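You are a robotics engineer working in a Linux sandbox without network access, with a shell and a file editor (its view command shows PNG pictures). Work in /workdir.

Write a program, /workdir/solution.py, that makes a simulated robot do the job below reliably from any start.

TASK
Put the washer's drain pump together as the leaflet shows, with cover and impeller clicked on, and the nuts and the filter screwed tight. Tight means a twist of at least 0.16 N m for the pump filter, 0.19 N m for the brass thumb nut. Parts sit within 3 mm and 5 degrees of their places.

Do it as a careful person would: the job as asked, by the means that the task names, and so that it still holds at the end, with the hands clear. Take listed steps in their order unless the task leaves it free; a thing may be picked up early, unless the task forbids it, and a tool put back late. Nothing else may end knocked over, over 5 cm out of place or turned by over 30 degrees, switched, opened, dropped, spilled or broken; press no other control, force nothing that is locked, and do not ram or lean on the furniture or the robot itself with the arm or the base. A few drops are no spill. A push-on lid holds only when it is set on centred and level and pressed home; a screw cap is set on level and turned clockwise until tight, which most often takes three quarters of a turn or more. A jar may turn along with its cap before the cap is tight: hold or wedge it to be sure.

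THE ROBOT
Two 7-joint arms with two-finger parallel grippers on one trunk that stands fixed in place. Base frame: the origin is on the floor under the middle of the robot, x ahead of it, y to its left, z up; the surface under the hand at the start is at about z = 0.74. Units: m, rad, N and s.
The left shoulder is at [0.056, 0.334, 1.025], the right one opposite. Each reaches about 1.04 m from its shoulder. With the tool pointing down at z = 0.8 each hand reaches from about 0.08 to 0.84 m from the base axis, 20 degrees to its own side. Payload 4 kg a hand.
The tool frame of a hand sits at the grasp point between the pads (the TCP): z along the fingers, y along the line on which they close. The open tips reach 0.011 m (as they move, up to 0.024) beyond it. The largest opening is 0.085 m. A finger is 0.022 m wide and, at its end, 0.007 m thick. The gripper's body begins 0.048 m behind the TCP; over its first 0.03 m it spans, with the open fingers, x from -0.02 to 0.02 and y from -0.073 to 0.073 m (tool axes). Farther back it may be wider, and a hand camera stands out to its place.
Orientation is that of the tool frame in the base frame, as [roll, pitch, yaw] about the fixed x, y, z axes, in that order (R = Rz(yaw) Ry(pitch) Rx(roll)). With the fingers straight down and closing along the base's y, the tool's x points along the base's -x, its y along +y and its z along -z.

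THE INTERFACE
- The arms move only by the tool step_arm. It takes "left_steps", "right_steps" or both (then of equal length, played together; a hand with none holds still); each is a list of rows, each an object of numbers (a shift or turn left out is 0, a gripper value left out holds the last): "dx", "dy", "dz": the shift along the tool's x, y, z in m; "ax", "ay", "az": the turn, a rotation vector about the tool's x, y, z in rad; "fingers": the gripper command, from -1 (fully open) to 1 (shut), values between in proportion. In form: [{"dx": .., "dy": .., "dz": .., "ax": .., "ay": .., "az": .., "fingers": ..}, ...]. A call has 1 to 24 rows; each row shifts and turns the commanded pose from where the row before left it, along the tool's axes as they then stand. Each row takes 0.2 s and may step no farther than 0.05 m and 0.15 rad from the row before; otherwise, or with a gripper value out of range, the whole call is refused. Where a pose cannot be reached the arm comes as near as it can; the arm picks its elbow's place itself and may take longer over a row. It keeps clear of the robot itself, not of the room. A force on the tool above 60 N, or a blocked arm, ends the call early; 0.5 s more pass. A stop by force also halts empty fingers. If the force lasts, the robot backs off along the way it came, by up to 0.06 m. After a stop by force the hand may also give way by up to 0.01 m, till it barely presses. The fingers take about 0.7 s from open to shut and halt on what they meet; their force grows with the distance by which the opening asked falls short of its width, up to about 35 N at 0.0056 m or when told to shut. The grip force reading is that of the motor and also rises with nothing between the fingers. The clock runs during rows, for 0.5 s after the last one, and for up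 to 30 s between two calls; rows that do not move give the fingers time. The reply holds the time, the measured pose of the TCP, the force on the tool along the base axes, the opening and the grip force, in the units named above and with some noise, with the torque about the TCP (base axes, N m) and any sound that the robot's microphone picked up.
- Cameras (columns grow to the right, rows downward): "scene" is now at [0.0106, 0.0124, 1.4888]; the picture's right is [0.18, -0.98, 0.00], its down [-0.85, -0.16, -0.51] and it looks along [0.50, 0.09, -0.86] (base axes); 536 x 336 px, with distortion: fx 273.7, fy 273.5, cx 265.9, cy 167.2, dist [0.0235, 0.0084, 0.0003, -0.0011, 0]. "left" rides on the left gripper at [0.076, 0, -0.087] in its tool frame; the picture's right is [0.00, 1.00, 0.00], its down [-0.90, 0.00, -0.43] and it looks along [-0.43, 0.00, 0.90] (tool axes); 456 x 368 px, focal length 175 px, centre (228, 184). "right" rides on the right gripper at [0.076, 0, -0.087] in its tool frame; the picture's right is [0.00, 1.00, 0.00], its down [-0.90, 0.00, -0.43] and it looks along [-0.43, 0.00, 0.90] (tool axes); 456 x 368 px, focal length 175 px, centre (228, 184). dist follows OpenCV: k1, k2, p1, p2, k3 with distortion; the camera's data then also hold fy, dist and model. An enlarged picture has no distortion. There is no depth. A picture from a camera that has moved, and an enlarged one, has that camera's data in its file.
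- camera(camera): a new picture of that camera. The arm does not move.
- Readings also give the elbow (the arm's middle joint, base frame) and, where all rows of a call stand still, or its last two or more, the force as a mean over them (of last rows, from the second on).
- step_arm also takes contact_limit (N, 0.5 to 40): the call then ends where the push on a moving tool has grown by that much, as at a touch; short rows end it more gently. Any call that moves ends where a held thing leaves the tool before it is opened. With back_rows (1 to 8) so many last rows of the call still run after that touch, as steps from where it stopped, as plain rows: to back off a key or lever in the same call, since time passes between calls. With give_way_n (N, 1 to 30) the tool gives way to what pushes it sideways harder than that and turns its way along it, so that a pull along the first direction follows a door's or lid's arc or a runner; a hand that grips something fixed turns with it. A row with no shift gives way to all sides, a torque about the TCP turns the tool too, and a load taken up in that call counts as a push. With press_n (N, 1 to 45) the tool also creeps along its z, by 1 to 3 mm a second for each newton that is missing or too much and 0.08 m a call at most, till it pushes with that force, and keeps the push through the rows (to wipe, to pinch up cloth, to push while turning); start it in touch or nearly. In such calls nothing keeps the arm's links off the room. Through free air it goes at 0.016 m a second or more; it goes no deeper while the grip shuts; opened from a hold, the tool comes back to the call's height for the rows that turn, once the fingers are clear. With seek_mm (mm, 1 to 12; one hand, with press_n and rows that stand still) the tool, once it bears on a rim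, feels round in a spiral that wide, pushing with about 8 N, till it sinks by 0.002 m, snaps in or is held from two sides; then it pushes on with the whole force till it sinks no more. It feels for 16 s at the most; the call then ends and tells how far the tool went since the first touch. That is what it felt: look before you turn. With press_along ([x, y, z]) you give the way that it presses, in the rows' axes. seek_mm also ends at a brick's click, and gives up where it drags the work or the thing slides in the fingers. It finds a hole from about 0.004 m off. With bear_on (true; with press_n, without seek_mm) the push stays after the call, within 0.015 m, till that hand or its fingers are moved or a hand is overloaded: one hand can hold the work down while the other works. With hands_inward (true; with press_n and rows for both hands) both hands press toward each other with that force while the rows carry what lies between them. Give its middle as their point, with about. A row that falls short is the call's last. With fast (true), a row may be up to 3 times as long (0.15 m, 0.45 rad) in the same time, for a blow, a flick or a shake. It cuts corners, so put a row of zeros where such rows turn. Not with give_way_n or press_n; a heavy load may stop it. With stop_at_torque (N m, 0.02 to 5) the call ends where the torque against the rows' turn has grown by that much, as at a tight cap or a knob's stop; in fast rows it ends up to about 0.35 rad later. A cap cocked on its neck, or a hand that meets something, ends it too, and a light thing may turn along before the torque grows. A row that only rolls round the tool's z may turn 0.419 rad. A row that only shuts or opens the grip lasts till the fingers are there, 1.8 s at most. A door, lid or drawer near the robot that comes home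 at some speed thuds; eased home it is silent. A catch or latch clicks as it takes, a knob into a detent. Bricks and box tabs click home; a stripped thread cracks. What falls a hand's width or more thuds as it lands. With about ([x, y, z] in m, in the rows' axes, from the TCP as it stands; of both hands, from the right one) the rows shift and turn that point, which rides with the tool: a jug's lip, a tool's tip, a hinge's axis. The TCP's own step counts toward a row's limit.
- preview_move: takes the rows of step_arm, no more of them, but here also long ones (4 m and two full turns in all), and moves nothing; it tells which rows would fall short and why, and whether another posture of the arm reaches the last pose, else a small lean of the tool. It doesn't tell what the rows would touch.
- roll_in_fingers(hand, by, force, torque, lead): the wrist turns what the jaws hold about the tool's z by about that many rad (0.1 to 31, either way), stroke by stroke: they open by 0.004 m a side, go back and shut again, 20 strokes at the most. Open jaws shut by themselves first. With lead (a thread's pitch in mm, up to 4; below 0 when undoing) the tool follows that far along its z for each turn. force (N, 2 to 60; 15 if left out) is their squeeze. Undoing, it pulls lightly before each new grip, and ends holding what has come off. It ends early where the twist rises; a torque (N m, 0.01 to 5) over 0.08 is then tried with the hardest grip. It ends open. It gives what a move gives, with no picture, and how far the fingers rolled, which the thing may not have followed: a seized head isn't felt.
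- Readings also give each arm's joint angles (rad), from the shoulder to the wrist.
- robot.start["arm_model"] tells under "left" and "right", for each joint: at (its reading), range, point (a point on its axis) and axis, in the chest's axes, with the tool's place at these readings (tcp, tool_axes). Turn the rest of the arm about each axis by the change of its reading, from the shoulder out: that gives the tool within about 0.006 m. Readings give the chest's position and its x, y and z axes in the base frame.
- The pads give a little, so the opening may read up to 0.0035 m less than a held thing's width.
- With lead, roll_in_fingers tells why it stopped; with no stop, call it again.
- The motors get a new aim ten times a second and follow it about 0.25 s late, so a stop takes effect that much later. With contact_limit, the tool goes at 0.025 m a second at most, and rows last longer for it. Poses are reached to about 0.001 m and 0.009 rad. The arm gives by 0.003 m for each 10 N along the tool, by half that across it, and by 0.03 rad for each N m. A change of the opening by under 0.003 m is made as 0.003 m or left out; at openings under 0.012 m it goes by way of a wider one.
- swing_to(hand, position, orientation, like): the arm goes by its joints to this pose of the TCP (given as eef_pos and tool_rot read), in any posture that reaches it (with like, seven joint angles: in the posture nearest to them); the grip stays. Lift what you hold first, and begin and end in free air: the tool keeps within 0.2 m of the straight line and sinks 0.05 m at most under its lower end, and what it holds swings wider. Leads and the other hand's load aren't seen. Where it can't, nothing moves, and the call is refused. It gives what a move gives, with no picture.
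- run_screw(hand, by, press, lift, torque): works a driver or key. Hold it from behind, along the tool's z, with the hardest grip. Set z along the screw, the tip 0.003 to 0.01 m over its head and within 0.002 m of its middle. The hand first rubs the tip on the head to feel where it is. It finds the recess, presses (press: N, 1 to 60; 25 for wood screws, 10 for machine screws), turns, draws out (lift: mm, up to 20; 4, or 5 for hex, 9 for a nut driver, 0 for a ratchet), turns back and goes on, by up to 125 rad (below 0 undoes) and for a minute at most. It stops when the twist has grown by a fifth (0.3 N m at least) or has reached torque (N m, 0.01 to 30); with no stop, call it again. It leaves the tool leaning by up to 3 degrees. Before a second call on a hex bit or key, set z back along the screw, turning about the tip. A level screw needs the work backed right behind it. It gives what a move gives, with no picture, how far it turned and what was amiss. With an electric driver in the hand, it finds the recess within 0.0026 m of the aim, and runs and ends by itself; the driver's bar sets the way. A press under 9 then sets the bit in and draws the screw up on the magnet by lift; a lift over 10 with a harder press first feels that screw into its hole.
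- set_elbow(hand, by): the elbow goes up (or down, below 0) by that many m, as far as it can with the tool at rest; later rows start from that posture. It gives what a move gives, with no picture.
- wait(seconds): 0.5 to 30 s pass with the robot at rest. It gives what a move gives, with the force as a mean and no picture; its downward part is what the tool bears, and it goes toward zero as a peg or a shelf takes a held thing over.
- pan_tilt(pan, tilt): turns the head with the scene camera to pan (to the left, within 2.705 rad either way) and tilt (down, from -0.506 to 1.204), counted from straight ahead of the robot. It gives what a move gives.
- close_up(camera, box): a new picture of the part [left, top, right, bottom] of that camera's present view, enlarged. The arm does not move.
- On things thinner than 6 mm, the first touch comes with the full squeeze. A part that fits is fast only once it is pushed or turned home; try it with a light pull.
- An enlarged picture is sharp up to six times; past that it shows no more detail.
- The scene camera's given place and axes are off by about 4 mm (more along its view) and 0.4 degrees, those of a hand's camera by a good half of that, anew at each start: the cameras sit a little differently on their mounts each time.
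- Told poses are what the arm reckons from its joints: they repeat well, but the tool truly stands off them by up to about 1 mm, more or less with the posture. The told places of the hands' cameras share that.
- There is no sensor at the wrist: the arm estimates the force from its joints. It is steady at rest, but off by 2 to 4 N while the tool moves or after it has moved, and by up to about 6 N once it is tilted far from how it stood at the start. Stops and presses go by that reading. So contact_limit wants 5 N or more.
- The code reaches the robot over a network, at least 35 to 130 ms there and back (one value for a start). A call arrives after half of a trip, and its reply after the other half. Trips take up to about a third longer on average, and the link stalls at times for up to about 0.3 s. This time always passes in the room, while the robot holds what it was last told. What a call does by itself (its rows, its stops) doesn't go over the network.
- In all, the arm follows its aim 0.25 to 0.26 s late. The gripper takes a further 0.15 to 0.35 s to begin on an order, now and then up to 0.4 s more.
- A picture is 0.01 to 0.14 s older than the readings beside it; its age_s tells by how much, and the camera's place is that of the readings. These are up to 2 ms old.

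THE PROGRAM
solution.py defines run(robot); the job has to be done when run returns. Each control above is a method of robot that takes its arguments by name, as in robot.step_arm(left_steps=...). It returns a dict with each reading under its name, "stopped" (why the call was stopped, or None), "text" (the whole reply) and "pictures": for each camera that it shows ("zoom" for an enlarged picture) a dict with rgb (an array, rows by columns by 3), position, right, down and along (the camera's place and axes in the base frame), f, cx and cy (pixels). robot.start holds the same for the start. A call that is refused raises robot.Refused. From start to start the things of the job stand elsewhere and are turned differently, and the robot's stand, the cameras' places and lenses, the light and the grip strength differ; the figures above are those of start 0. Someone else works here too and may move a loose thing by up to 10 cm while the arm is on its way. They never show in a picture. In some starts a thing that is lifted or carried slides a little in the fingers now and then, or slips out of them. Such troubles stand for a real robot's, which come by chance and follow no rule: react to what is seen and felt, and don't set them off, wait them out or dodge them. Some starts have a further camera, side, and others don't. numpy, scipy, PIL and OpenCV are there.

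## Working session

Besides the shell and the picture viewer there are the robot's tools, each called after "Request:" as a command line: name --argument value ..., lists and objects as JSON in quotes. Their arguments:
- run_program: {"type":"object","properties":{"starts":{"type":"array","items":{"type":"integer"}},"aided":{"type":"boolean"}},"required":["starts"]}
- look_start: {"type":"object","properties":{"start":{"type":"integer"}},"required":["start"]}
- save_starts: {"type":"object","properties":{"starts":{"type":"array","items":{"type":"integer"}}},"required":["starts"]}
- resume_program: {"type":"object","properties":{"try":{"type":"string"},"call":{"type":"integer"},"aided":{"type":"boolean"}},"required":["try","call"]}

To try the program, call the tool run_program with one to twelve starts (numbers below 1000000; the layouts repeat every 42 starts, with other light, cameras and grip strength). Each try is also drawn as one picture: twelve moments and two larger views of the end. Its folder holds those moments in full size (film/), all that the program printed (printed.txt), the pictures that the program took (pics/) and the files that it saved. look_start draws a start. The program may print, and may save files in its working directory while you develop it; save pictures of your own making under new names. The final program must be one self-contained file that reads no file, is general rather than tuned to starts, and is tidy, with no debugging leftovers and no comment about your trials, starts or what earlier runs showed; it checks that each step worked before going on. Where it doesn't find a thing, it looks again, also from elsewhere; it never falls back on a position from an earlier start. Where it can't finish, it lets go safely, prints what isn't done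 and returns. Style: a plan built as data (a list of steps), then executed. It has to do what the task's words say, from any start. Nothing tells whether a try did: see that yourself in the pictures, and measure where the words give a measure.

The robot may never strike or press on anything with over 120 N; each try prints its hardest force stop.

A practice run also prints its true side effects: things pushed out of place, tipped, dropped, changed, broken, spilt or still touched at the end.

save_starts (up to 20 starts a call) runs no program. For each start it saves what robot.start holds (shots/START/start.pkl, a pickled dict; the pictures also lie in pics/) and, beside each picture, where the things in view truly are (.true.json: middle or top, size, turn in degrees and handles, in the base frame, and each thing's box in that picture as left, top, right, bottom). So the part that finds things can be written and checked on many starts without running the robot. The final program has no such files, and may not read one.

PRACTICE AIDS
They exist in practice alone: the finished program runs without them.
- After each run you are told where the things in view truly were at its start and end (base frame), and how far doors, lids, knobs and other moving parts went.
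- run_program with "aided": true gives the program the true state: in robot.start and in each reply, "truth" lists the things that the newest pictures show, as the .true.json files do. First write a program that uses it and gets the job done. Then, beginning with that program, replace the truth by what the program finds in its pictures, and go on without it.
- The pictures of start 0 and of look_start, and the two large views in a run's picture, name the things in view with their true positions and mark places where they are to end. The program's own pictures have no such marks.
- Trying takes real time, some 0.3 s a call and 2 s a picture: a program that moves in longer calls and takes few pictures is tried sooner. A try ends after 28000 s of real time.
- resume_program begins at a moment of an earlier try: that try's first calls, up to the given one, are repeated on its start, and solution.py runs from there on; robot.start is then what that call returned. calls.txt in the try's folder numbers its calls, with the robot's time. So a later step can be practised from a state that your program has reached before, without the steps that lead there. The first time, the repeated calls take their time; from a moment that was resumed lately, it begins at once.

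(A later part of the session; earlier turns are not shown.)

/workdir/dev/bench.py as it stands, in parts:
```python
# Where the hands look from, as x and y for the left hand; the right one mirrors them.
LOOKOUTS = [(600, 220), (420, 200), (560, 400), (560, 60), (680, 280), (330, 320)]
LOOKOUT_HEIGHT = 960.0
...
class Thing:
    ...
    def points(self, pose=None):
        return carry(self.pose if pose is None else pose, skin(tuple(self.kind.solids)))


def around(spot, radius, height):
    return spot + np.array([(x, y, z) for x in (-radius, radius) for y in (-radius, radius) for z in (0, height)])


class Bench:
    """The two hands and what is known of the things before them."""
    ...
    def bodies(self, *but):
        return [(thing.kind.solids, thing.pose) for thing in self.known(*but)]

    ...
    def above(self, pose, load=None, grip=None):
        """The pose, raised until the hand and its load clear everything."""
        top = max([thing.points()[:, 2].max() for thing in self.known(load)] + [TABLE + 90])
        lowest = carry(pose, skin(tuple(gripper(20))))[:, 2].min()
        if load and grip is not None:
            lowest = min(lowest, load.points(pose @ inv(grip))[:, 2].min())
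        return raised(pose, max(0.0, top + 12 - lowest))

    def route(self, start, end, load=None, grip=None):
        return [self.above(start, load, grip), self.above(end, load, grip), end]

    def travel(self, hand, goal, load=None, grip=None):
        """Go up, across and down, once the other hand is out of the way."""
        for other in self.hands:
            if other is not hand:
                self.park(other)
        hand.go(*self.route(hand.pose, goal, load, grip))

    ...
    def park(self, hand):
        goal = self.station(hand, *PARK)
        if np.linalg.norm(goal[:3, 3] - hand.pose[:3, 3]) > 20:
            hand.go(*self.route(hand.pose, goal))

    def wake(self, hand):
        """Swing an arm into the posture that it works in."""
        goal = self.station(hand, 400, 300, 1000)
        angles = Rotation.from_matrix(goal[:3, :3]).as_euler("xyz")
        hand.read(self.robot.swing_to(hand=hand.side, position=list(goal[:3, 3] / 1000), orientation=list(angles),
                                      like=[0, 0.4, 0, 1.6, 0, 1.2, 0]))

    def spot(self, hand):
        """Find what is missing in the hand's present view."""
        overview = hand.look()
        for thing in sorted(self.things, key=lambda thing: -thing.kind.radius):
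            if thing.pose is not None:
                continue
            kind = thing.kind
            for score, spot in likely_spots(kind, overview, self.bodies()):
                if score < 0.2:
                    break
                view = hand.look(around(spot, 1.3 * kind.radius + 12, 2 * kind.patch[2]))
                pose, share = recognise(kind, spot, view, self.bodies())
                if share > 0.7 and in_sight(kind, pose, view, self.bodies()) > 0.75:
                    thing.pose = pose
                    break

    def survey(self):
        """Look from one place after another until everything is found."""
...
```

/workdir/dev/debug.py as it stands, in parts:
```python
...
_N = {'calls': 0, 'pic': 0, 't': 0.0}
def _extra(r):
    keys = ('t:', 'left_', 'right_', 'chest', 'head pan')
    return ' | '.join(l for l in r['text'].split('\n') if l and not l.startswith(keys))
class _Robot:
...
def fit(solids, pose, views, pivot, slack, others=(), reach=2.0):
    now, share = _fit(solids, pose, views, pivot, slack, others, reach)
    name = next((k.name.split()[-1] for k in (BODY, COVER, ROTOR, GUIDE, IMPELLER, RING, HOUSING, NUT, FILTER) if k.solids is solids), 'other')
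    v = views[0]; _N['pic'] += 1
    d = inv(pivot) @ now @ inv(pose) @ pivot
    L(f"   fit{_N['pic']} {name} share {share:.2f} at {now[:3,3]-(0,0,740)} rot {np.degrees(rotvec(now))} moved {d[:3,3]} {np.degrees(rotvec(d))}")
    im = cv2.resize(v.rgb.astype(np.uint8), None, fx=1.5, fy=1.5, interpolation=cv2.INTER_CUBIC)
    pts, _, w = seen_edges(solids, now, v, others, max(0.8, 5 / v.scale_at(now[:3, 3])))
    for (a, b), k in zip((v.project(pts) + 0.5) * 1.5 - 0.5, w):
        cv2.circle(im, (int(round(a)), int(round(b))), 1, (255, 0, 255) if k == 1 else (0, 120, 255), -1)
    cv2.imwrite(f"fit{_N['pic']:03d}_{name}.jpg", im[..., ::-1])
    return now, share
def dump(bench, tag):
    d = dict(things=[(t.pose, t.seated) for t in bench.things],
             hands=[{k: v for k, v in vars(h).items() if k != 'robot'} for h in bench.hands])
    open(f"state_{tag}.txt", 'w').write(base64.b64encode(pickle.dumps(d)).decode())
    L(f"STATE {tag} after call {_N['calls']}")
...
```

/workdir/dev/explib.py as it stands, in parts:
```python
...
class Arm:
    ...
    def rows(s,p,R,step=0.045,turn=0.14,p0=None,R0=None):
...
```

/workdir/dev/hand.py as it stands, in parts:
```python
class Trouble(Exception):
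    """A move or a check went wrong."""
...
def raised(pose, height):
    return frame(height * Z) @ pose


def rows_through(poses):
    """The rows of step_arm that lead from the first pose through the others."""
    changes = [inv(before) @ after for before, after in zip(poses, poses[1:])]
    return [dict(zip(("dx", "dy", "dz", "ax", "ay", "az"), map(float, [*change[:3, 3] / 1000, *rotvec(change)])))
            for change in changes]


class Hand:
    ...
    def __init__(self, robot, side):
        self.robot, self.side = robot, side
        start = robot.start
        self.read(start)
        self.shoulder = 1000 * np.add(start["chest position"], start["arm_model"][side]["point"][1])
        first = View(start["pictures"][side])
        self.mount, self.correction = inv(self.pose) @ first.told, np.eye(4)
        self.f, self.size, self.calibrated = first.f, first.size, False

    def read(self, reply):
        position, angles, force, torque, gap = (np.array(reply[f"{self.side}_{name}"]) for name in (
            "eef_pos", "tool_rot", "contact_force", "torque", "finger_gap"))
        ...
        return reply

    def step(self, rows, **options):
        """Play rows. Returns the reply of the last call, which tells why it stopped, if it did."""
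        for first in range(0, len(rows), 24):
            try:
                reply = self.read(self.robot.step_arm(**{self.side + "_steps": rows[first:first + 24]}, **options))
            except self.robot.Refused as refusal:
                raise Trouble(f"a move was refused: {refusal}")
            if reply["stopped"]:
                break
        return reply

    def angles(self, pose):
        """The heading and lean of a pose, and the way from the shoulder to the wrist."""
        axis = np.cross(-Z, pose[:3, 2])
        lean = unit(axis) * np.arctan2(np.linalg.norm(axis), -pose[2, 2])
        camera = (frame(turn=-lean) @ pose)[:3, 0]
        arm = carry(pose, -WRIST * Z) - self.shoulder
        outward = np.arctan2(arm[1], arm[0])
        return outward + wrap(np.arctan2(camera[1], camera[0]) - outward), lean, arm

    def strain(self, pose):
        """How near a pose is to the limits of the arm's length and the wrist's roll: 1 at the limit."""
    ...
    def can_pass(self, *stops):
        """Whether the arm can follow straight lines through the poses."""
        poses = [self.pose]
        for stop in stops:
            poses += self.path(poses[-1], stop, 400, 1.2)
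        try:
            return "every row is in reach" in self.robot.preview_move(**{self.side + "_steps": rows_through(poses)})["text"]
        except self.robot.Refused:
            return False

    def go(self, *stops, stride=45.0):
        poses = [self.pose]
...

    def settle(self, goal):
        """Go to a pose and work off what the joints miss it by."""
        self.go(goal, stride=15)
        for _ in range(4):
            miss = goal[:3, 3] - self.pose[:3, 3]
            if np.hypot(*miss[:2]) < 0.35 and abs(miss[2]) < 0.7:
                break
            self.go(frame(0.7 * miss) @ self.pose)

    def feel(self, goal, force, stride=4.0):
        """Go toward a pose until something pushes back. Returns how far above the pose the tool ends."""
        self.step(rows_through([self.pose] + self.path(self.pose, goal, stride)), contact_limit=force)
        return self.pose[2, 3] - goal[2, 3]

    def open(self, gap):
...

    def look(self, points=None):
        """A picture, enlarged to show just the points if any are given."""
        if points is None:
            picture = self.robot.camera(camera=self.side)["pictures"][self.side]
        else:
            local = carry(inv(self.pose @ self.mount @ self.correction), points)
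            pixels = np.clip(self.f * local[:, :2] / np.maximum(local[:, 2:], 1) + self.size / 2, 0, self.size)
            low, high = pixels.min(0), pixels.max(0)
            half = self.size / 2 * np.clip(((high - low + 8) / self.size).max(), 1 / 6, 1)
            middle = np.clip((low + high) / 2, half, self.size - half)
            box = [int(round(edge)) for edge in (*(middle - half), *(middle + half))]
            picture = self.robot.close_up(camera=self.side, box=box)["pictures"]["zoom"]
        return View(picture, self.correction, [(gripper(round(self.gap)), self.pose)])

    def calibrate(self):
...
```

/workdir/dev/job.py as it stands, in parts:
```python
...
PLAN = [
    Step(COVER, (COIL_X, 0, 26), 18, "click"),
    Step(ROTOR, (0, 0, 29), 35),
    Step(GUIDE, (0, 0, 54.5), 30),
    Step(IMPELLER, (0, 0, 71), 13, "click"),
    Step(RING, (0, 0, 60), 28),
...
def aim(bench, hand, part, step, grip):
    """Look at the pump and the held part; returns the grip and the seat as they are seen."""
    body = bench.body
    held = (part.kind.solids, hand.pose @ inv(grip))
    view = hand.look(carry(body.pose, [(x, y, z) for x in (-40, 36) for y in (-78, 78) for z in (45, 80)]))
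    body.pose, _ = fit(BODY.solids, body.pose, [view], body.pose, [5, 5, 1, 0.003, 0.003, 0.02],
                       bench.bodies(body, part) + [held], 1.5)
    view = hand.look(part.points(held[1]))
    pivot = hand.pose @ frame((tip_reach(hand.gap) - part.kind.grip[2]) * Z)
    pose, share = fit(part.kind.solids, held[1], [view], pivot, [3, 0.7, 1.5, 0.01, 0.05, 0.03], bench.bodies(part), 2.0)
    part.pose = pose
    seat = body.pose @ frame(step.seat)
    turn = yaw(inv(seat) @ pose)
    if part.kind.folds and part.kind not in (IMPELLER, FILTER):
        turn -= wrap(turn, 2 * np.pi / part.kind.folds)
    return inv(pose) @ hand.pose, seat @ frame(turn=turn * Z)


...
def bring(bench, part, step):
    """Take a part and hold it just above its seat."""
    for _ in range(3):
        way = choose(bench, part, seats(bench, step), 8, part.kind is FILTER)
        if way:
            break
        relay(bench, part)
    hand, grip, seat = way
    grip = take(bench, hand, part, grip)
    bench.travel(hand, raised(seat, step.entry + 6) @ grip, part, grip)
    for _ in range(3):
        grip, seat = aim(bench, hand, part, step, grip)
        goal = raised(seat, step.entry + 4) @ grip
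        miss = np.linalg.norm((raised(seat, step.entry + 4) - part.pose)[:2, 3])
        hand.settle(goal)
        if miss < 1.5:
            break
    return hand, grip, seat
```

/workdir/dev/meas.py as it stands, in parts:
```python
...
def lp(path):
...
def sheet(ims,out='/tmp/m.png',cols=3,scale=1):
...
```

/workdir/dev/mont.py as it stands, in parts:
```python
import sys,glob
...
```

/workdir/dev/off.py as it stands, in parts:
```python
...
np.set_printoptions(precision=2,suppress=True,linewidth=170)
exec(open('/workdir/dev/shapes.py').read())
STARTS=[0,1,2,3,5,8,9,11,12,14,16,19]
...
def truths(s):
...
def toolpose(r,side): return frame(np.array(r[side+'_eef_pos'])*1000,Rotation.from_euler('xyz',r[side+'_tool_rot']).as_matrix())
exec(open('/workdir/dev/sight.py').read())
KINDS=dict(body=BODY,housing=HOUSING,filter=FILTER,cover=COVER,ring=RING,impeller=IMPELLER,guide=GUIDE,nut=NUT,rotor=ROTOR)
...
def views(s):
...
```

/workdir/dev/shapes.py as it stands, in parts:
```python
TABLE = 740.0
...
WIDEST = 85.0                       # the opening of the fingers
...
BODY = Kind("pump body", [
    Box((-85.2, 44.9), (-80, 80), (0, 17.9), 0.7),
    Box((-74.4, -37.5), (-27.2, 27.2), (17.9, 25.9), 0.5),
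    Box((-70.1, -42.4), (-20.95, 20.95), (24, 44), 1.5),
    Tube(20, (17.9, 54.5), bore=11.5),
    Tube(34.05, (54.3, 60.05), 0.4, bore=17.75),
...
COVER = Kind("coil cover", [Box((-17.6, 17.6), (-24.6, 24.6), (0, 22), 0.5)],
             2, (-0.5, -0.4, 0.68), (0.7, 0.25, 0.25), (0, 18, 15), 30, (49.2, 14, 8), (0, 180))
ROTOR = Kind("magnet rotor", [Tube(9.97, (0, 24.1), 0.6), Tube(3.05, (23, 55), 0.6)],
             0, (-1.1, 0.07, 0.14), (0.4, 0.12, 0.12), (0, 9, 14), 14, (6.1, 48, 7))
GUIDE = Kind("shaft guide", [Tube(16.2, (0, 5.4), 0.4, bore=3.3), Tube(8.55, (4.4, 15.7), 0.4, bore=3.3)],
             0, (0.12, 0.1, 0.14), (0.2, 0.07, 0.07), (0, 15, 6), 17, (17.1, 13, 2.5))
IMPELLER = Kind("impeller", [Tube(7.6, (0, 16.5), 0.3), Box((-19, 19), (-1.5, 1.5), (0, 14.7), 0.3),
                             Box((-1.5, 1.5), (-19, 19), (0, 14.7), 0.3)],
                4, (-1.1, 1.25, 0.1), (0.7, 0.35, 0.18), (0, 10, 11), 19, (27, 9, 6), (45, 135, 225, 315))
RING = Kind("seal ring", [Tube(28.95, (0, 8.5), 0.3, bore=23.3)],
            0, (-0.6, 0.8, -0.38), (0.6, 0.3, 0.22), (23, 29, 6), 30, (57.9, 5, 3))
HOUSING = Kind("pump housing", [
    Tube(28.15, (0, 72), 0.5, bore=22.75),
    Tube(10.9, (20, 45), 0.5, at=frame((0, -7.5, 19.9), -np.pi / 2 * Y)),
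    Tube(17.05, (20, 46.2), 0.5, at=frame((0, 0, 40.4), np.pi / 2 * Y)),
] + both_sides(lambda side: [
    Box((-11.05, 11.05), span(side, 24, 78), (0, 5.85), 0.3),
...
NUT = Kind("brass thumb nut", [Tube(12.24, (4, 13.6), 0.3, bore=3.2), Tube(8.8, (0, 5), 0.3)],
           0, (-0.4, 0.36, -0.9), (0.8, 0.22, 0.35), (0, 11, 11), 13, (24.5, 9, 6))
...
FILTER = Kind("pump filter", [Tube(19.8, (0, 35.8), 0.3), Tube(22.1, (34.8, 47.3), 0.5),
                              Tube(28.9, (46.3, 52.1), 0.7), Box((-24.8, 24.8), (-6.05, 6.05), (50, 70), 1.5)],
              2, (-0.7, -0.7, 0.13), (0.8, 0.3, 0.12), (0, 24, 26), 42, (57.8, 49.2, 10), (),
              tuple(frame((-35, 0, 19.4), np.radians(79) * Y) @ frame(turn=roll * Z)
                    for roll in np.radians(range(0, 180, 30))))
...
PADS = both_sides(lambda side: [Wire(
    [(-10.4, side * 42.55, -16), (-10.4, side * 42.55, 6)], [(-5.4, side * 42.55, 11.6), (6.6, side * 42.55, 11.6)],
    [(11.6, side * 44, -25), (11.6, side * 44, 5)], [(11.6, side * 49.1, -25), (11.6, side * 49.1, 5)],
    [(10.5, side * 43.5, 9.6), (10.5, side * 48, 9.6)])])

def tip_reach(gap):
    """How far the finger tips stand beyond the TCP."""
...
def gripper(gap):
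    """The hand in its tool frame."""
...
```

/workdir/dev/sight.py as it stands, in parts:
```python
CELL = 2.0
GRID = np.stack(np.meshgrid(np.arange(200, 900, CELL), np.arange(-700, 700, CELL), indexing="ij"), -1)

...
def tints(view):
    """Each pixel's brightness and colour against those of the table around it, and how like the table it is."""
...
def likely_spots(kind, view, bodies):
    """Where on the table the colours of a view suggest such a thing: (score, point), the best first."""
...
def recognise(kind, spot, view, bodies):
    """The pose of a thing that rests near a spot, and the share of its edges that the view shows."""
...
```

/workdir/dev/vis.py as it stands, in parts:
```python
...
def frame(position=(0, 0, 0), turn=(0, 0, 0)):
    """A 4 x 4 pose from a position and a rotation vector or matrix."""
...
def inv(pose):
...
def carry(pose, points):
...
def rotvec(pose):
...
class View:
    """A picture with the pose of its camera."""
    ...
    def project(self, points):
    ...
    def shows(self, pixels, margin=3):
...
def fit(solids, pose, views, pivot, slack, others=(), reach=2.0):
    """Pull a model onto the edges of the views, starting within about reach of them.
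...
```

View /workdir/runs/009_start0/film.png

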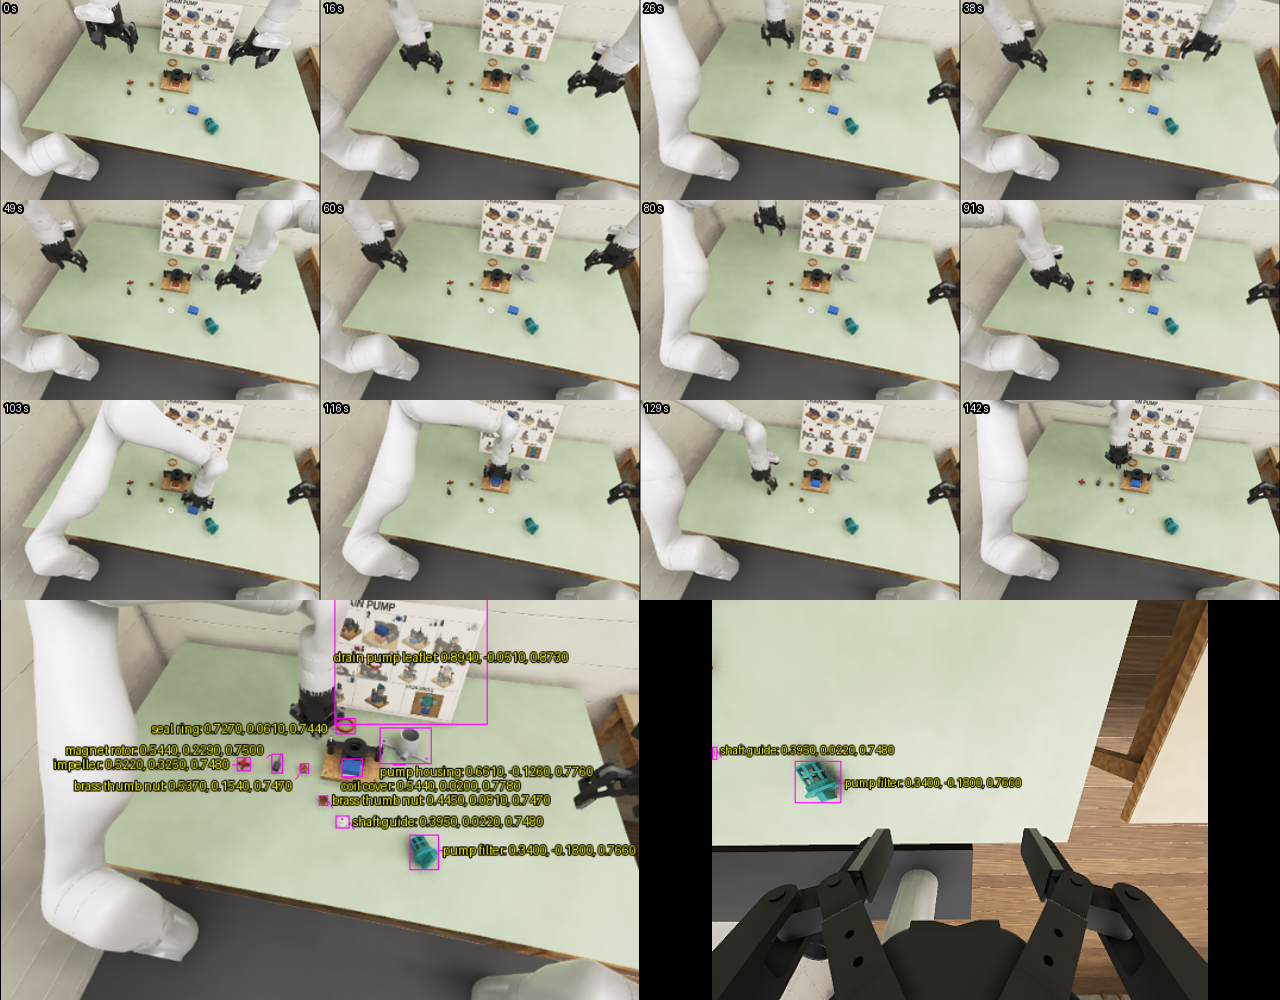

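```bash
cd /workdir && python dev/mont.py /tmp/m.png 3 0.75 runs/009_start0/fit02[0-5]*.jpg; grep -n "stopped" runs/009_start0/log.txt | cut -c200-; head -28 runs/009_start0/log.txt | grep fit | cut -c1-130
```

```text
: the force on the tool changed by as much as was asked; the commanded pose now lies on the row's line, as far along as the tool got
held thing left the tool; the commanded pose is now the measured one
   fit1 other share 0.99 at [601.1 219.9 220.2] rot [-179.9   -0.3   -0. ] moved [ 0.   0.3 -0.6] [ 0.  -0.  -0.1]
   fit2 body share 0.82 at [600.6  19.5  -1.5] rot [ 0.1 -0.1 -0.2] moved [-0.1 -2.5 -1.5] [ 0.1 -0.1 -0.2]
   fit3 housing share 0.12 at [389.8 741.5   0. ] rot [ -0.   -0.  -74.2] moved [-4.2  7.5  0. ] [-0.  -0.   4.8]
   fit4 housing share 0.19 at [174.9 364.2  -0. ] rot [-0.  -0.  -0.2] moved [-1.1  1.2 -0. ] [-0.  -0.  -0.2]
   fit5 housing share 0.21 at [174.7  66.5  -0. ] rot [ 0.   0.  -0.1] moved [ 1.7  0.5 -0. ] [ 0.   0.  -0.1]
   fit6 filter share 0.81 at [ 371.4 -163.3   18.5] rot [ 70.  -44.2 -53.6] moved [-0.9 -3.2 -0.9] [ 0.  -0.1 -4.6]
   fit7 filter share 0.80 at [ 371.3 -163.4   18.4] rot [  94.    -3.7 -100.8] moved [ 1.8 -0.5 -1. ] [ 0.  -0.1 -4.5]
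   fit8 cover share 0.95 at [414.9 -90.8  -2.7] rot [ -0.1  -0.3 170.9] moved [-3.1 -2.8 -2.7] [ 0.2 -0.1  2.9]
   fit9 ring share 0.93 at [728.1  60.1  -1.8] rot [ 0. -0. -0.] moved [ 0.1 -1.9 -1.8] [ 0. -0. -0.]
   fit10 impeller share 0.93 at [527.1 275.9  -0.7] rot [ 0.  0. 25.] moved [-1.2 -0.1 -0.7] [ 0.  0. -5.]
   fit11 guide share 0.14 at [679.  -64.8   0. ] rot [-0. -0. -0.] moved [ 0.1 -0.3  0. ] [-0. -0. -0.]
   fit12 other share 0.99 at [ 598.6 -218.   216.1] rot [179.9   0.3   0.2] moved [ 0.2 -0.2 -0.5] [-0.  -0.  -0.2]
   fit13 housing share 0.88 at [ 660.1 -124.2   -1.1] rot [  0.1   0.1 -19.1] moved [ 0.1 -0.2 -1.1] [ 0.1  0.1 -1.5]
   fit14 filter share 0.82 at [ 368.1 -163.1   18.3] rot [ 36.9 -69.9  -3.7] moved [-3.6  2.5 -1.1] [ 0.  -0.   5.6]
   fit15 nut share 0.83 at [535.4 157.1  -0.6] rot [-0.  0. -0.] moved [-0.6  1.7 -0.6] [-0.  0. -0.]
   fit16 nut share 0.85 at [443.2  84.2  -0.6] rot [-0. -0.  0.] moved [-1.4  0.8 -0.6] [-0. -0.  0.]
   fit17 rotor share 0.89 at [457.7 261.7  -0.5] rot [ 0.1 -0.1  0. ] moved [-0.3  1.2 -0.5] [ 0.1 -0.1  0. ]
```

View /tmp/m.png

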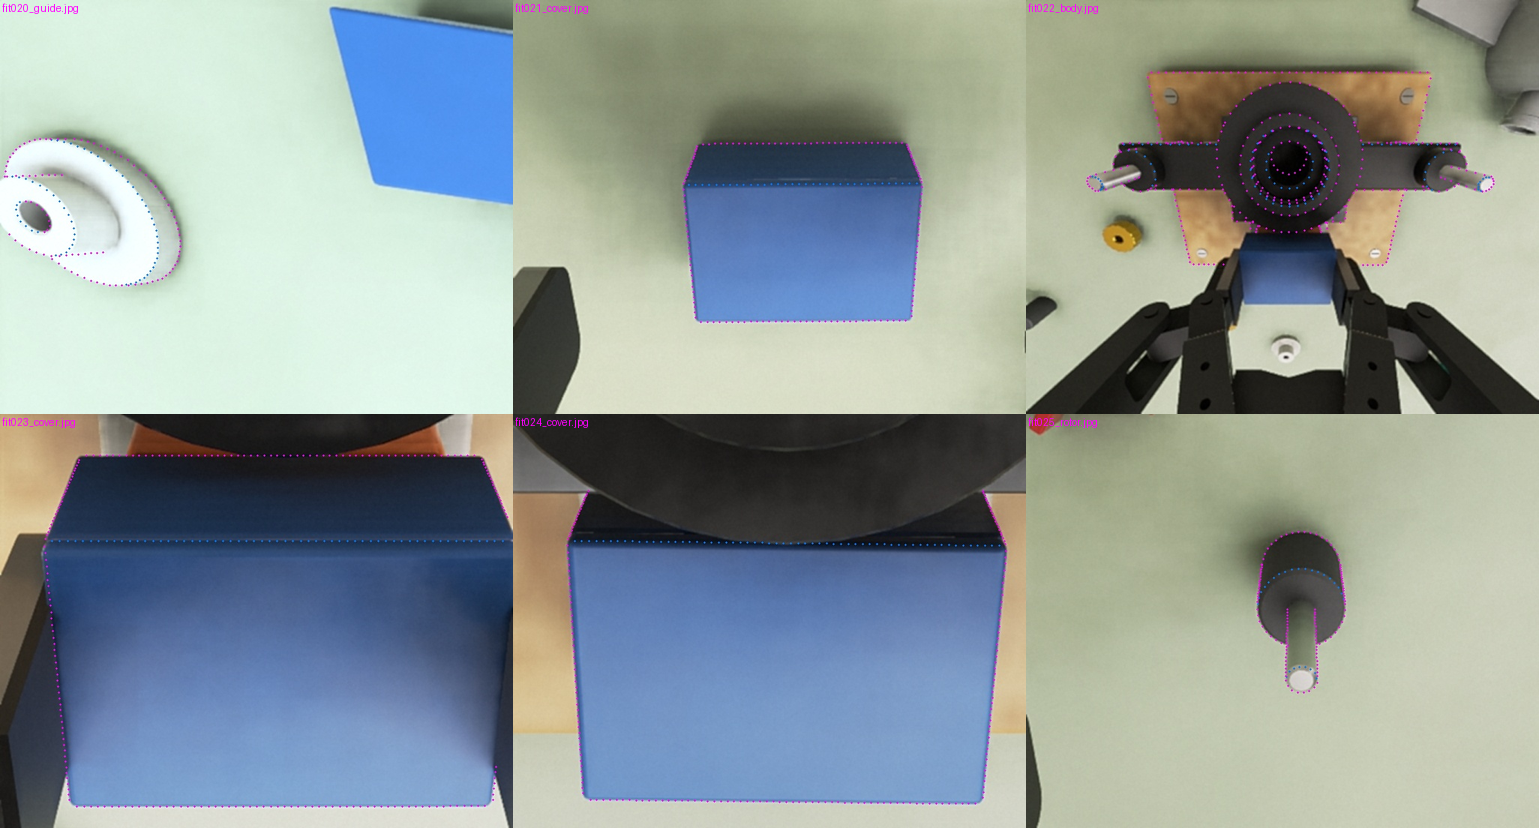

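```bash
cd /workdir && ls runs/009_start0/pics | grep png | tr '\n' ' '; cat > /tmp/g.py <<'E'
exec(open('dev/off.py').read())
ims=[]
for f in sorted(glob.glob('runs/009_start0/pics/0[0-9][1-9]_[lr]*.png')+glob.glob('runs/009_start0/pics/0[1-9]0_[lr]*.png')):
    v=lp(f); rel,bare=tints(v); uv=v.project(np.array([395,22,746.]))
    if not v.shows(uv): print(f,'out'); continue
    u,w=uv.round().astype(int)
    print(f[-13:],uv,np.median(rel[w-3:w+4,u-3:u+4].reshape(-1,3),0),bare[w-3:w+4,u-3:u+4].mean().round(2),[(round(float(s),2),p[:2].tolist()) for s,p in likely_spots(GUIDE,v,[])])
    im=v.rgb.astype(np.uint8).copy(); cv2.circle(im,(u,w),16,(255,0,255)); ims.append(im)
sheet(ims[:6],cols=3)
E
python /tmp/g.py
```

```text
000_left.png 000_right.png 000_scene.png 008_zoom.png 009_left.png 010_zoom.png 012_zoom.png 013_zoom.png 014_zoom.png 015_zoom.png 016_zoom.png 018_zoom.png 019_zoom.png 020_zoom.png 021_zoom.png 026_zoom.png 027_right.png 028_zoom.png 029_zoom.png 030_zoom.png 032_zoom.png 037_left.png 038_zoom.png 043_right.png 044_zoom.png 049_left.png 054_right.png 059_left.png 064_right.png 069_left.png 070_zoom.png 075_right.png 080_left.png 085_right.png 086_zoom.png 092_zoom.png 106_zoom.png 107_zoom.png 115_zoom.png 119_zoom.png /009_left.png [315.95 239.16] [-0.88  0.06 -0.03] 0.5 [(0.25, [684.0, -64.0]), (0.1, [626.0, -154.0])]
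027_right.png [118.97 239.45] [-0.07  0.05  0.05] 0.52 [(0.28, [640.0, -178.0]), (0.28, [678.0, -64.0]), (0.25, [690.0, -124.0])]
/037_left.png [326.16 163.35] [-0.03  0.03  0.06] 0.55 [(0.11, [398.0, 24.0])]
043_right.png [103.8  163.08] [-0.1   0.05  0.07] 0.36 [(0.27, [392.0, 22.0])]
/049_left.png [404.52 224.78] [-0.11  0.03  0.04] 0.7 []
054_right.png [ 30.27 223.95] [-0.12  0.05  0.05] 0.55 [(0.28, [638.0, -184.0]), (0.25, [700.0, -102.0]), (0.17, [624.0, -106.0])]
/059_left.png [245.48 225.64] [-0.05  0.03  0.06] 0.53 [(0.33, [684.0, -66.0]), (0.13, [708.0, -176.0]), (0.1, [398.0, 22.0])]
064_right.png [189.05 225.55] [-0.05  0.04  0.07] 0.42 [(0.31, [678.0, -62.0]), (0.23, [638.0, -176.0]), (0.21, [698.0, -148.0])]
/069_left.png [333.76 264.58] [-1.51  0.05 -0.03] 0.56 [(0.31, [820.0, 140.0]), (0.21, [684.0, -64.0]), (0.2, [818.0, 10.0])]
075_right.png [103.4  263.72] [-1.5   0.06  0.01] 0.64 [(0.29, [644.0, -172.0]), (0.23, [682.0, -120.0]), (0.2, [676.0, -66.0])]
/080_left.png [416.84 107.86] [-0.05  0.03  0.05] 0.6 [(0.1, [398.0, 24.0])]
085_right.png [ 10.55 109.07] [-0.12  0.05  0.05] 0.5 [(0.24, [392.0, 22.0])]
```

View /tmp/m.png

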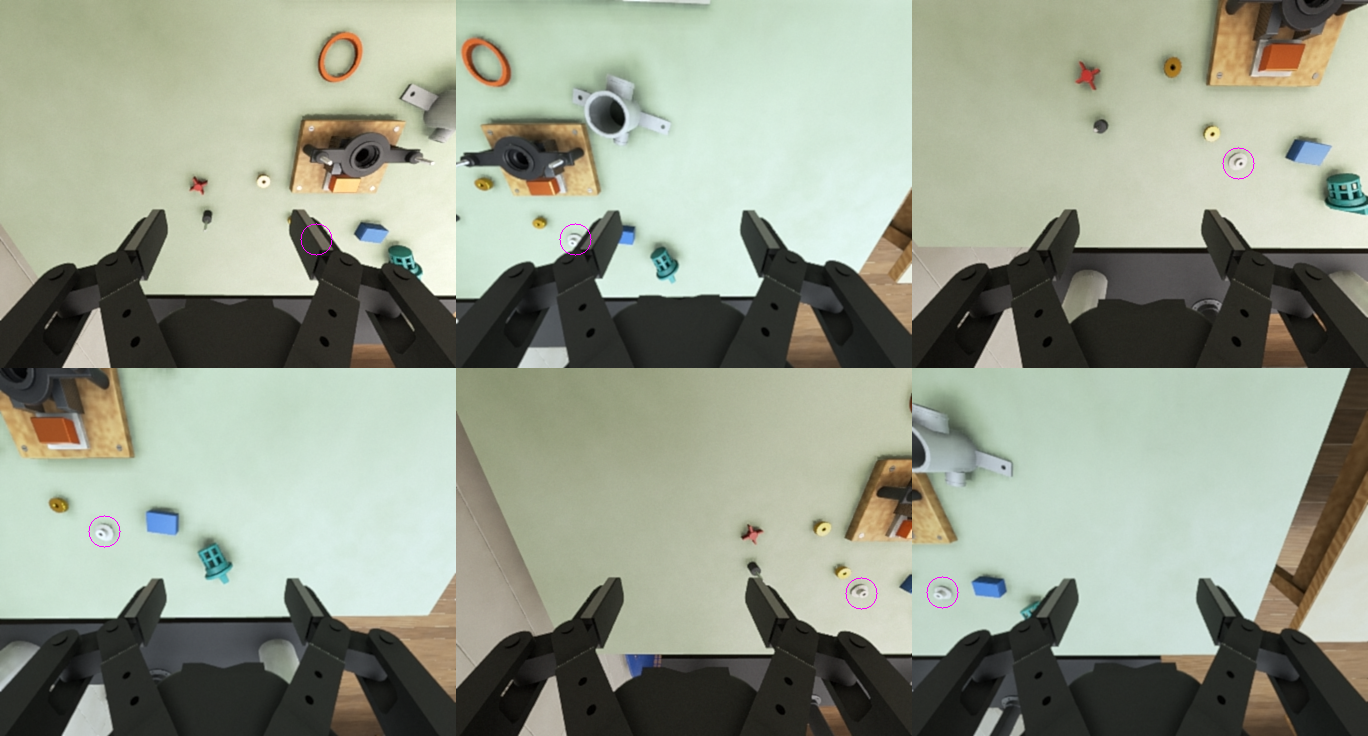

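```bash
cd /workdir && cat > /tmp/h.py <<'E'
exec(open('dev/off.py').read())
out=[]
for s in STARTS:
    V=views(s); T=truths(s)
    for side in (0,1):
        obs=[]; zs=[]
        for v in V[4*side:4*side+4]:
            for n,t in T:
                if n not in('ring','nut','impeller','cover','rotor','guide'): continue
                k=KINDS[n]; c=np.array(t['centre'])*1000; c[2]=TABLE
                if not v.shows(v.project(around(c,k.radius,20) if 0 else c+np.array([(x,y,10) for x in(-k.radius,k.radius) for y in(-k.radius,k.radius)]))).all(): continue
                pose,share=recognise(k,c,v,[])
                if share<0.8 or np.hypot(*(pose[:3,3]-c)[:2])>5: continue
                h=Z*k.patch[2]; obs.append((v,v.project(pose[:3,3]+h),c+h))
            for sc,p in likely_spots(BODY,v,[])[:1]:
                if sc<0.25: continue
                pose,share=recognise(BODY,p,v,[])
                if share>0.75: zs.append(fit(BODY.solids,pose,[v],pose,[5,5,8,.002,.002,.02],reach=1.5)[0][2,3]-TABLE)
        def res(x):
            r=[]
            for v,uv,c in obs:
                P=v.pose@frame([0,0,x[3]],x[:3])@frame([-x[1]*120,x[0]*120,0]); l=carry(inv(P),c)
                r+=list((v.f*l[:2]/l[2]+v.centre-uv)*l[2]/v.f/0.45)
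            return np.r_[r,x[:3]/0.004,x[3]/5]
        o=least_squares(res,np.zeros(4),x_scale=[.003,.003,.003,1]); sd=np.sqrt(np.diag(np.linalg.inv(o.jac.T@o.jac)))
        cz=(inv(V[4*side].told)@V[4*side].pose)[2,3]
        out.append([*np.degrees(o.x[:3]),o.x[3],np.mean(zs) if zs else np.nan,cz])
        print(s,side,len(obs),np.array(out[-1]),'sd',round(sd[3],2),'rms',round(np.sqrt((o.fun**2).mean())*.45,2),flush=True)
print(np.nanmean(out,0),np.nanstd(out,0))
E
timeout 570 python /tmp/h.py
```

```text
0 0 10 [-0.39  0.01 -0.1  -0.56 -2.85  0.5 ] sd 0.41 rms 0.37
0 1 5 [ 0.11  0.14  0.16 -0.44 -2.33 -3.69] sd 1.28 rms 0.21
1 0 8 [-0.2   0.12  0.02 -0.13 -2.19 -2.78] sd 0.65 rms 0.38
1 1 3 [-0.32 -0.06  0.07 -0.64 -2.53 -0.8 ] sd 0.75 rms 0.29
2 0 5 [-0.04 -0.03 -0.   -2.   -3.88  3.34] sd 1.03 rms 0.33
2 1 2 [ 0.03 -0.03 -0.13 -1.   -2.93 -0.15] sd 1.68 rms 0.16
3 0 8 [ 0.14 -0.16  0.14 -1.3  -2.34  0.57] sd 0.48 rms 0.31
3 1 5 [-0.19 -0.08  0.24 -0.62 -2.7  -3.12] sd 1.29 rms 0.26
5 0 8 [-0.15  0.13 -0.09 -1.01 -2.87  0.14] sd 0.59 rms 0.34
5 1 1 [ 0.05  0.03  0.1   1.25 -1.58 -1.81] sd 2.03 rms 0.11
8 0 11 [-0.12  0.06 -0.3  -1.88 -3.22  0.19] sd 0.31 rms 0.27
8 1 4 [-0.1  -0.18  0.02 -0.96 -3.43 -1.36] sd 0.82 rms 0.17
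9 0 10 [ 0.07  0.63  0.21  0.78 -3.82  1.02] sd 0.36 rms 0.46
9 1 5 [-0.35 -0.21  0.05 -1.01 -3.35 -6.33] sd 0.63 rms 0.28
11 0 7 [-0.22 -0.02  0.08  0.19 -1.8  -2.32] sd 0.43 rms 0.24
11 1 4 [ 0.3   0.06 -0.09 -0.02 -1.69  0.45] sd 0.7 rms 0.29
12 0 7 [-0.17 -0.12  0.01 -0.52 -2.07  0.72] sd 0.36 rms 0.23
12 1 5 [-0.43 -0.14  0.03  0.13 -2.72  1.54] sd 1.03 rms 0.32
14 0 11 [-0.13 -0.03 -0.03 -1.66 -3.   -1.36] sd 0.43 rms 0.3
14 1 0 [ 0.    0.    0.    0.   -3.17  3.47] sd 5.0 rms 0.0
16 0 7 [ 0.1   0.06  0.34 -1.45   nan  1.09] sd 0.32 rms 0.24
16 1 2 [-0.07 -0.05 -0.12 -0.77   nan  0.13] sd 1.62 rms 0.11
19 0 4 [-0.09  0.03  0.12 -1.48 -2.77  1.74] sd 1.05 rms 0.18
19 1 8 [-0.25 -0.15 -0.04 -0.33 -2.64 -2.86] sd 0.36 rms 0.24
[-0.1   0.    0.03 -0.64 -2.72 -0.49] [0.18 0.16 0.13 0.79 0.62 2.22]
```

```bash
cd /workdir
python - <<'E'
def sub(path,*pairs):
    s=open(path).read()
    for a,b in zip(pairs[::2],pairs[1::2]):
        assert a in s,(path,a)
        s=s.replace(a,b)
    open(path,'w').write(s)
open('/workdir/dev/ed.py','w').write('''def sub(path,*pairs):
    path='/workdir/dev/'+path
    s=open(path).read()
    for a,b in zip(pairs[::2],pairs[1::2]):
        assert s.count(a)==1,(path,a,s.count(a))
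        s=s.replace(a,b)
    open(path,'w').write(s)
''')
exec(open('/workdir/dev/ed.py').read())
sub('shapes.py','''    [(-10.4, side * 42.55, -16), (-10.4, side * 42.55, 6)], [(-5.4, side * 42.55, 11.6), (6.6, side * 42.55, 11.6)],
    [(11.6, side * 44, -25), (11.6, side * 44, 5)], [(11.6, side * 49.1, -25), (11.6, side * 49.1, 5)],
    [(10.5, side * 43.5, 9.6), (10.5, side * 48, 9.6)])])''','''    [(-10.1, side * 42.55, -16), (-10.1, side * 42.55, 5)], [(-5, side * 42.55, 11), (7, side * 42.55, 11)],
    [(11.9, side * 44, -25), (11.9, side * 44, 4)], [(11.9, side * 49.1, -25), (11.9, side * 49.1, 4)],
    [(10.8, side * 43.5, 9), (10.8, side * 48, 9)])])''')
sub('sight.py','np.arange(200, 900, CELL), np.arange(-700, 700, CELL)','np.arange(240, 880, CELL), np.arange(-640, 640, CELL)')
sub('hand.py','''        self.read(start)
''','''        self.read(start)
        self.aim = self.pose
''','''    def step(self, rows, **options):
        """Play rows. Returns the reply of the last call, which tells why it stopped, if it did."""
        for first''','''    def step(self, rows, **options):
        """Play rows. Returns the reply of the last call, which tells why it stopped, if it did."""
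        for first''','''            if reply["stopped"]:
                break
        return reply
''','''            if reply["stopped"]:
                break
        if reply["stopped"] or "press_n" in options:
            self.aim = self.pose
        return reply

    def follow(self, stops, stride, **options):
        """Move the aim of the arm along straight lines through the poses."""
        poses = [self.aim]
        for stop in stops:
            poses += self.path(poses[-1], stop, stride)
        self.aim = poses[-1]
        return self.step(rows_through(poses), **options)
''','''        poses = [self.pose]
        for stop in stops:
            poses += self.path(poses[-1], stop, stride)
        stopped = self.step(rows_through(poses))["stopped"]
        if stopped:
            raise Trouble(f"the {self.side} hand was stopped: {stopped}")
''','''        stopped = self.follow(stops, stride)["stopped"]
        if stopped:
            raise Trouble(f"the {self.side} hand was stopped: {stopped}")
        miss = inv(self.aim) @ self.pose
        self.aim = self.aim @ frame(0.4 * miss[:3, 3], 0.4 * rotvec(miss))
''','''        self.go(goal, stride=15)
        for _ in range(4):
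            miss = goal[:3, 3] - self.pose[:3, 3]
            if np.hypot(*miss[:2]) < 0.35 and abs(miss[2]) < 0.7:
                break
            self.go(frame(0.7 * miss) @ self.pose)
''','''        for _ in range(3):
            self.go(goal, stride=15)
            if np.abs(goal[:3, 3] - self.pose[:3, 3]).max() < 0.7:
                break
''','''        self.step(rows_through([self.pose] + self.path(self.pose, goal, stride)), contact_limit=force)
''','''        self.follow([goal], stride, contact_limit=force)
''','''    def look(self, points=None):
        """A picture, enlarged to show just the points if any are given."""
        if points is None:
            picture = self.robot.camera(camera=self.side)["pictures"][self.side]
        else:
            local = carry(inv(self.pose @ self.mount @ self.correction), points)
            pixels = np.clip(self.f * local[:, :2] / np.maximum(local[:, 2:], 1) + self.size / 2, 0, self.size)
            low, high = pixels.min(0), pixels.max(0)
            half = self.size / 2 * np.clip(((high - low + 8) / self.size).max(), 1 / 6, 1)
            middle = np.clip((low + high) / 2, half, self.size - half)
            box = [int(round(edge)) for edge in (*(middle - half), *(middle + half))]
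            picture = self.robot.close_up(camera=self.side, box=box)["pictures"]["zoom"]
        return View(picture, self.correction, [(gripper(round(self.gap)), self.pose)])
''','''    def zoom(self, middle, share):
        """A picture of that share of the camera's view, as nearly around a pixel as the view allows."""
        half = self.size / 2 * share
        middle = np.clip(middle, half, self.size - half)
        box = [int(round(edge)) for edge in (*(middle - half), *(middle + half))]
        picture = self.robot.close_up(camera=self.side, box=box)["pictures"]["zoom"]
        return View(picture, self.correction, [(gripper(round(self.gap)), self.pose)])

    def look(self, points):
        """A picture that is enlarged to show just the points."""
        local = carry(inv(self.pose @ self.mount @ self.correction), points)
        pixels = np.clip(self.f * local[:, :2] / np.maximum(local[:, 2:], 1) + self.size / 2, 0, self.size)
        low, high = pixels.min(0), pixels.max(0)
        return self.zoom((low + high) / 2, np.clip(((high - low + 16) / self.size).max(), 1 / 6, 1))

    def overviews(self):
        """Two pictures of what lies ahead of the fingers, whose black would upset the exposure."""
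        return [self.zoom((column, 0), 0.57) for column in (0, self.size[0])]
''')
sub('bench.py','''            if other is not hand:
                self.park(other)
        hand.go(*self.route(hand.pose, goal, load, grip))''','''            if other is not hand and np.linalg.norm((other.pose - goal)[:2, 3]) < 430:
                self.park(other)
        hand.go(*self.route(hand.pose, goal, load, grip), stride=25 if load else 45)''',
'''                                      like=[0, 0.4, 0, 1.6, 0, 1.2, 0]))
''','''                                      like=[0, 0.4, 0, 1.6, 0, 1.2, 0]))
        hand.aim = goal
''','''        overview = hand.look()
''','''        overviews = hand.overviews()
''','''            for score, spot in likely_spots(kind, overview, self.bodies()):
                if score < 0.2:
                    break
''','''            spots = [spot for view in overviews for spot in likely_spots(kind, view, self.bodies())]
            for score, spot in sorted(spots, key=lambda spot: -spot[0])[:3]:
                if score < 0.22:
                    break
''','share > 0.7 and','share > 0.65 and','LOOKOUTS = [(600, 220), (420, 200), (560, 400), (560, 60), (680, 280), (330, 320)]','LOOKOUTS = [(600, 220), (400, 220), (500, 400), (520, 40), (680, 300), (300, 260)]')
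sub('job.py','[3, 0.7, 1.5, 0.01, 0.05, 0.03]','[3, 0.7, 1.5, 0.003, 0.003, 0.03]')
sub('debug.py',"if l and not l.startswith(keys))","if l and not l.startswith(keys) and 'joints allow' not in l).replace('; the commanded pose now lies on the row\\'s line, as far along as the tool got','').replace('the force on the tool changed by as much as was asked','TOUCH').replace('; the commanded pose is now the measured one','')",
'''    return now, share
''','''    tool = v.covers[0][1] if v.covers else None
    nm = lambda S: next((k.name.split()[-1] for k in (BODY, COVER, ROTOR, GUIDE, IMPELLER, RING, HOUSING, NUT, FILTER) if k.solids is S), 'other')
    pickle.dump(dict(name=name, start=pose, pose=now, share=share, png=cv2.imencode('.png', v.rgb.astype(np.uint8))[1], cam=v.pose, f=v.f, centre=v.centre, tool=tool,
                     gap=2 * v.covers[0][0][1].low[1] if v.covers else 85, others=[(nm(S), p) for S, p in others], caller=sys._getframe(1).f_code.co_name + '<' + sys._getframe(2).f_code.co_name), open(f"fit{_N['pic']:03d}.pkl", 'wb'))
    return now, share
''')
E
cat > dev/x1.py <<'E'
def verify(bench, hand, part, seat, tag):
    view = hand.look(part.points())
    pose, share = fit(part.kind.solids, seat, [view], seat, [1, 1, 5, .03, .03, .1], bench.bodies(part))
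    return f"{tag} {(inv(bench.body.pose) @ pose)[:3, 3]} {share:.2f}"
def one(bench, i, step, part):
    hand, grip, seat = bring(bench, part, step)
    dump(bench, f'hover{i}')
    goal = seat @ grip; o = [part.kind.name.split()[-1], hand.side[0]]
    z = lambda: round(float(hand.pose[2, 3] - goal[2, 3]), 1)
    hand.feel(raised(goal, -6), 8, 3); o += ['touch', z()]
    if z() > 4:
        r = hand.step([{}] * 3, press_n=12, seek_mm=3); o += ['seek', z(), (hand.pose - goal)[:2, 3]]
    if step.fasten == 'screw' and part.kind is NUT:
        for k in range(3):
            r = hand.step([{'az': 0.14}] * 2, press_n=6, stop_at_torque=0.3); o += ['turn', z()]
    hand.open(part.kind.grip[0] + 8)
    part.pose, part.seated = seat, True
    hand.go(raised(hand.pose, 25)); hand.open(WIDEST)
    o.append(verify(bench, hand, part, seat, 'seen'))
    if step.fasten == 'click':
        hand.open(0)
        top = frame((*seat[:2, 3], part.points()[:, 2].max() + tip_reach(0)), hand.pose[:3, :3])
        hand.settle(raised(top, 12)); o += ['tip', round(hand.feel(raised(top, -6), 6, 3) - 6, 1)]
        for f in (15, 25, 35, 45):
            r = hand.step([{}] * 5, press_n=f); o += [f, round(hand.pose[2, 3] - top[2, 3], 1)]
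            if 'click' in r['text']: o.append('CLICK'); break
        hand.go(raised(top, 25)); hand.open(WIDEST)
        o.append(verify(bench, hand, part, seat, 'seen'))
    P(*o)
    dump(bench, f'done{i}')
def run(robot):
    robot = _Robot(robot)
    bench = Bench(robot, [s.kind for s in PLAN])
    for hand in bench.hands: bench.wake(hand)
    bench.survey()
    P('missing', [t.kind.name for t in bench.things if t.pose is None], _N['t'])
    dump(bench, 'survey')
    for i, (step, part) in enumerate(zip(PLAN[:8], bench.things[1:])):
        for attempt in range(2):
            try:
                if part.pose is None: bench.survey()
                if part.pose is None: P('not found', part.kind.name); bench.things.remove(part); break
                one(bench, i, step, part); break
            except Trouble as e:
                P('TROUBLE', part.kind.name, str(e)[:110]); part.pose = None
                for hand in bench.hands:
                    hand.aim = hand.pose; hand.open(WIDEST); hand.go(bench.above(hand.pose))
    for hand in bench.hands: bench.park(hand)
E
dev/build.sh debug.py x1.py
```

```text
1030 ../solution.py
```

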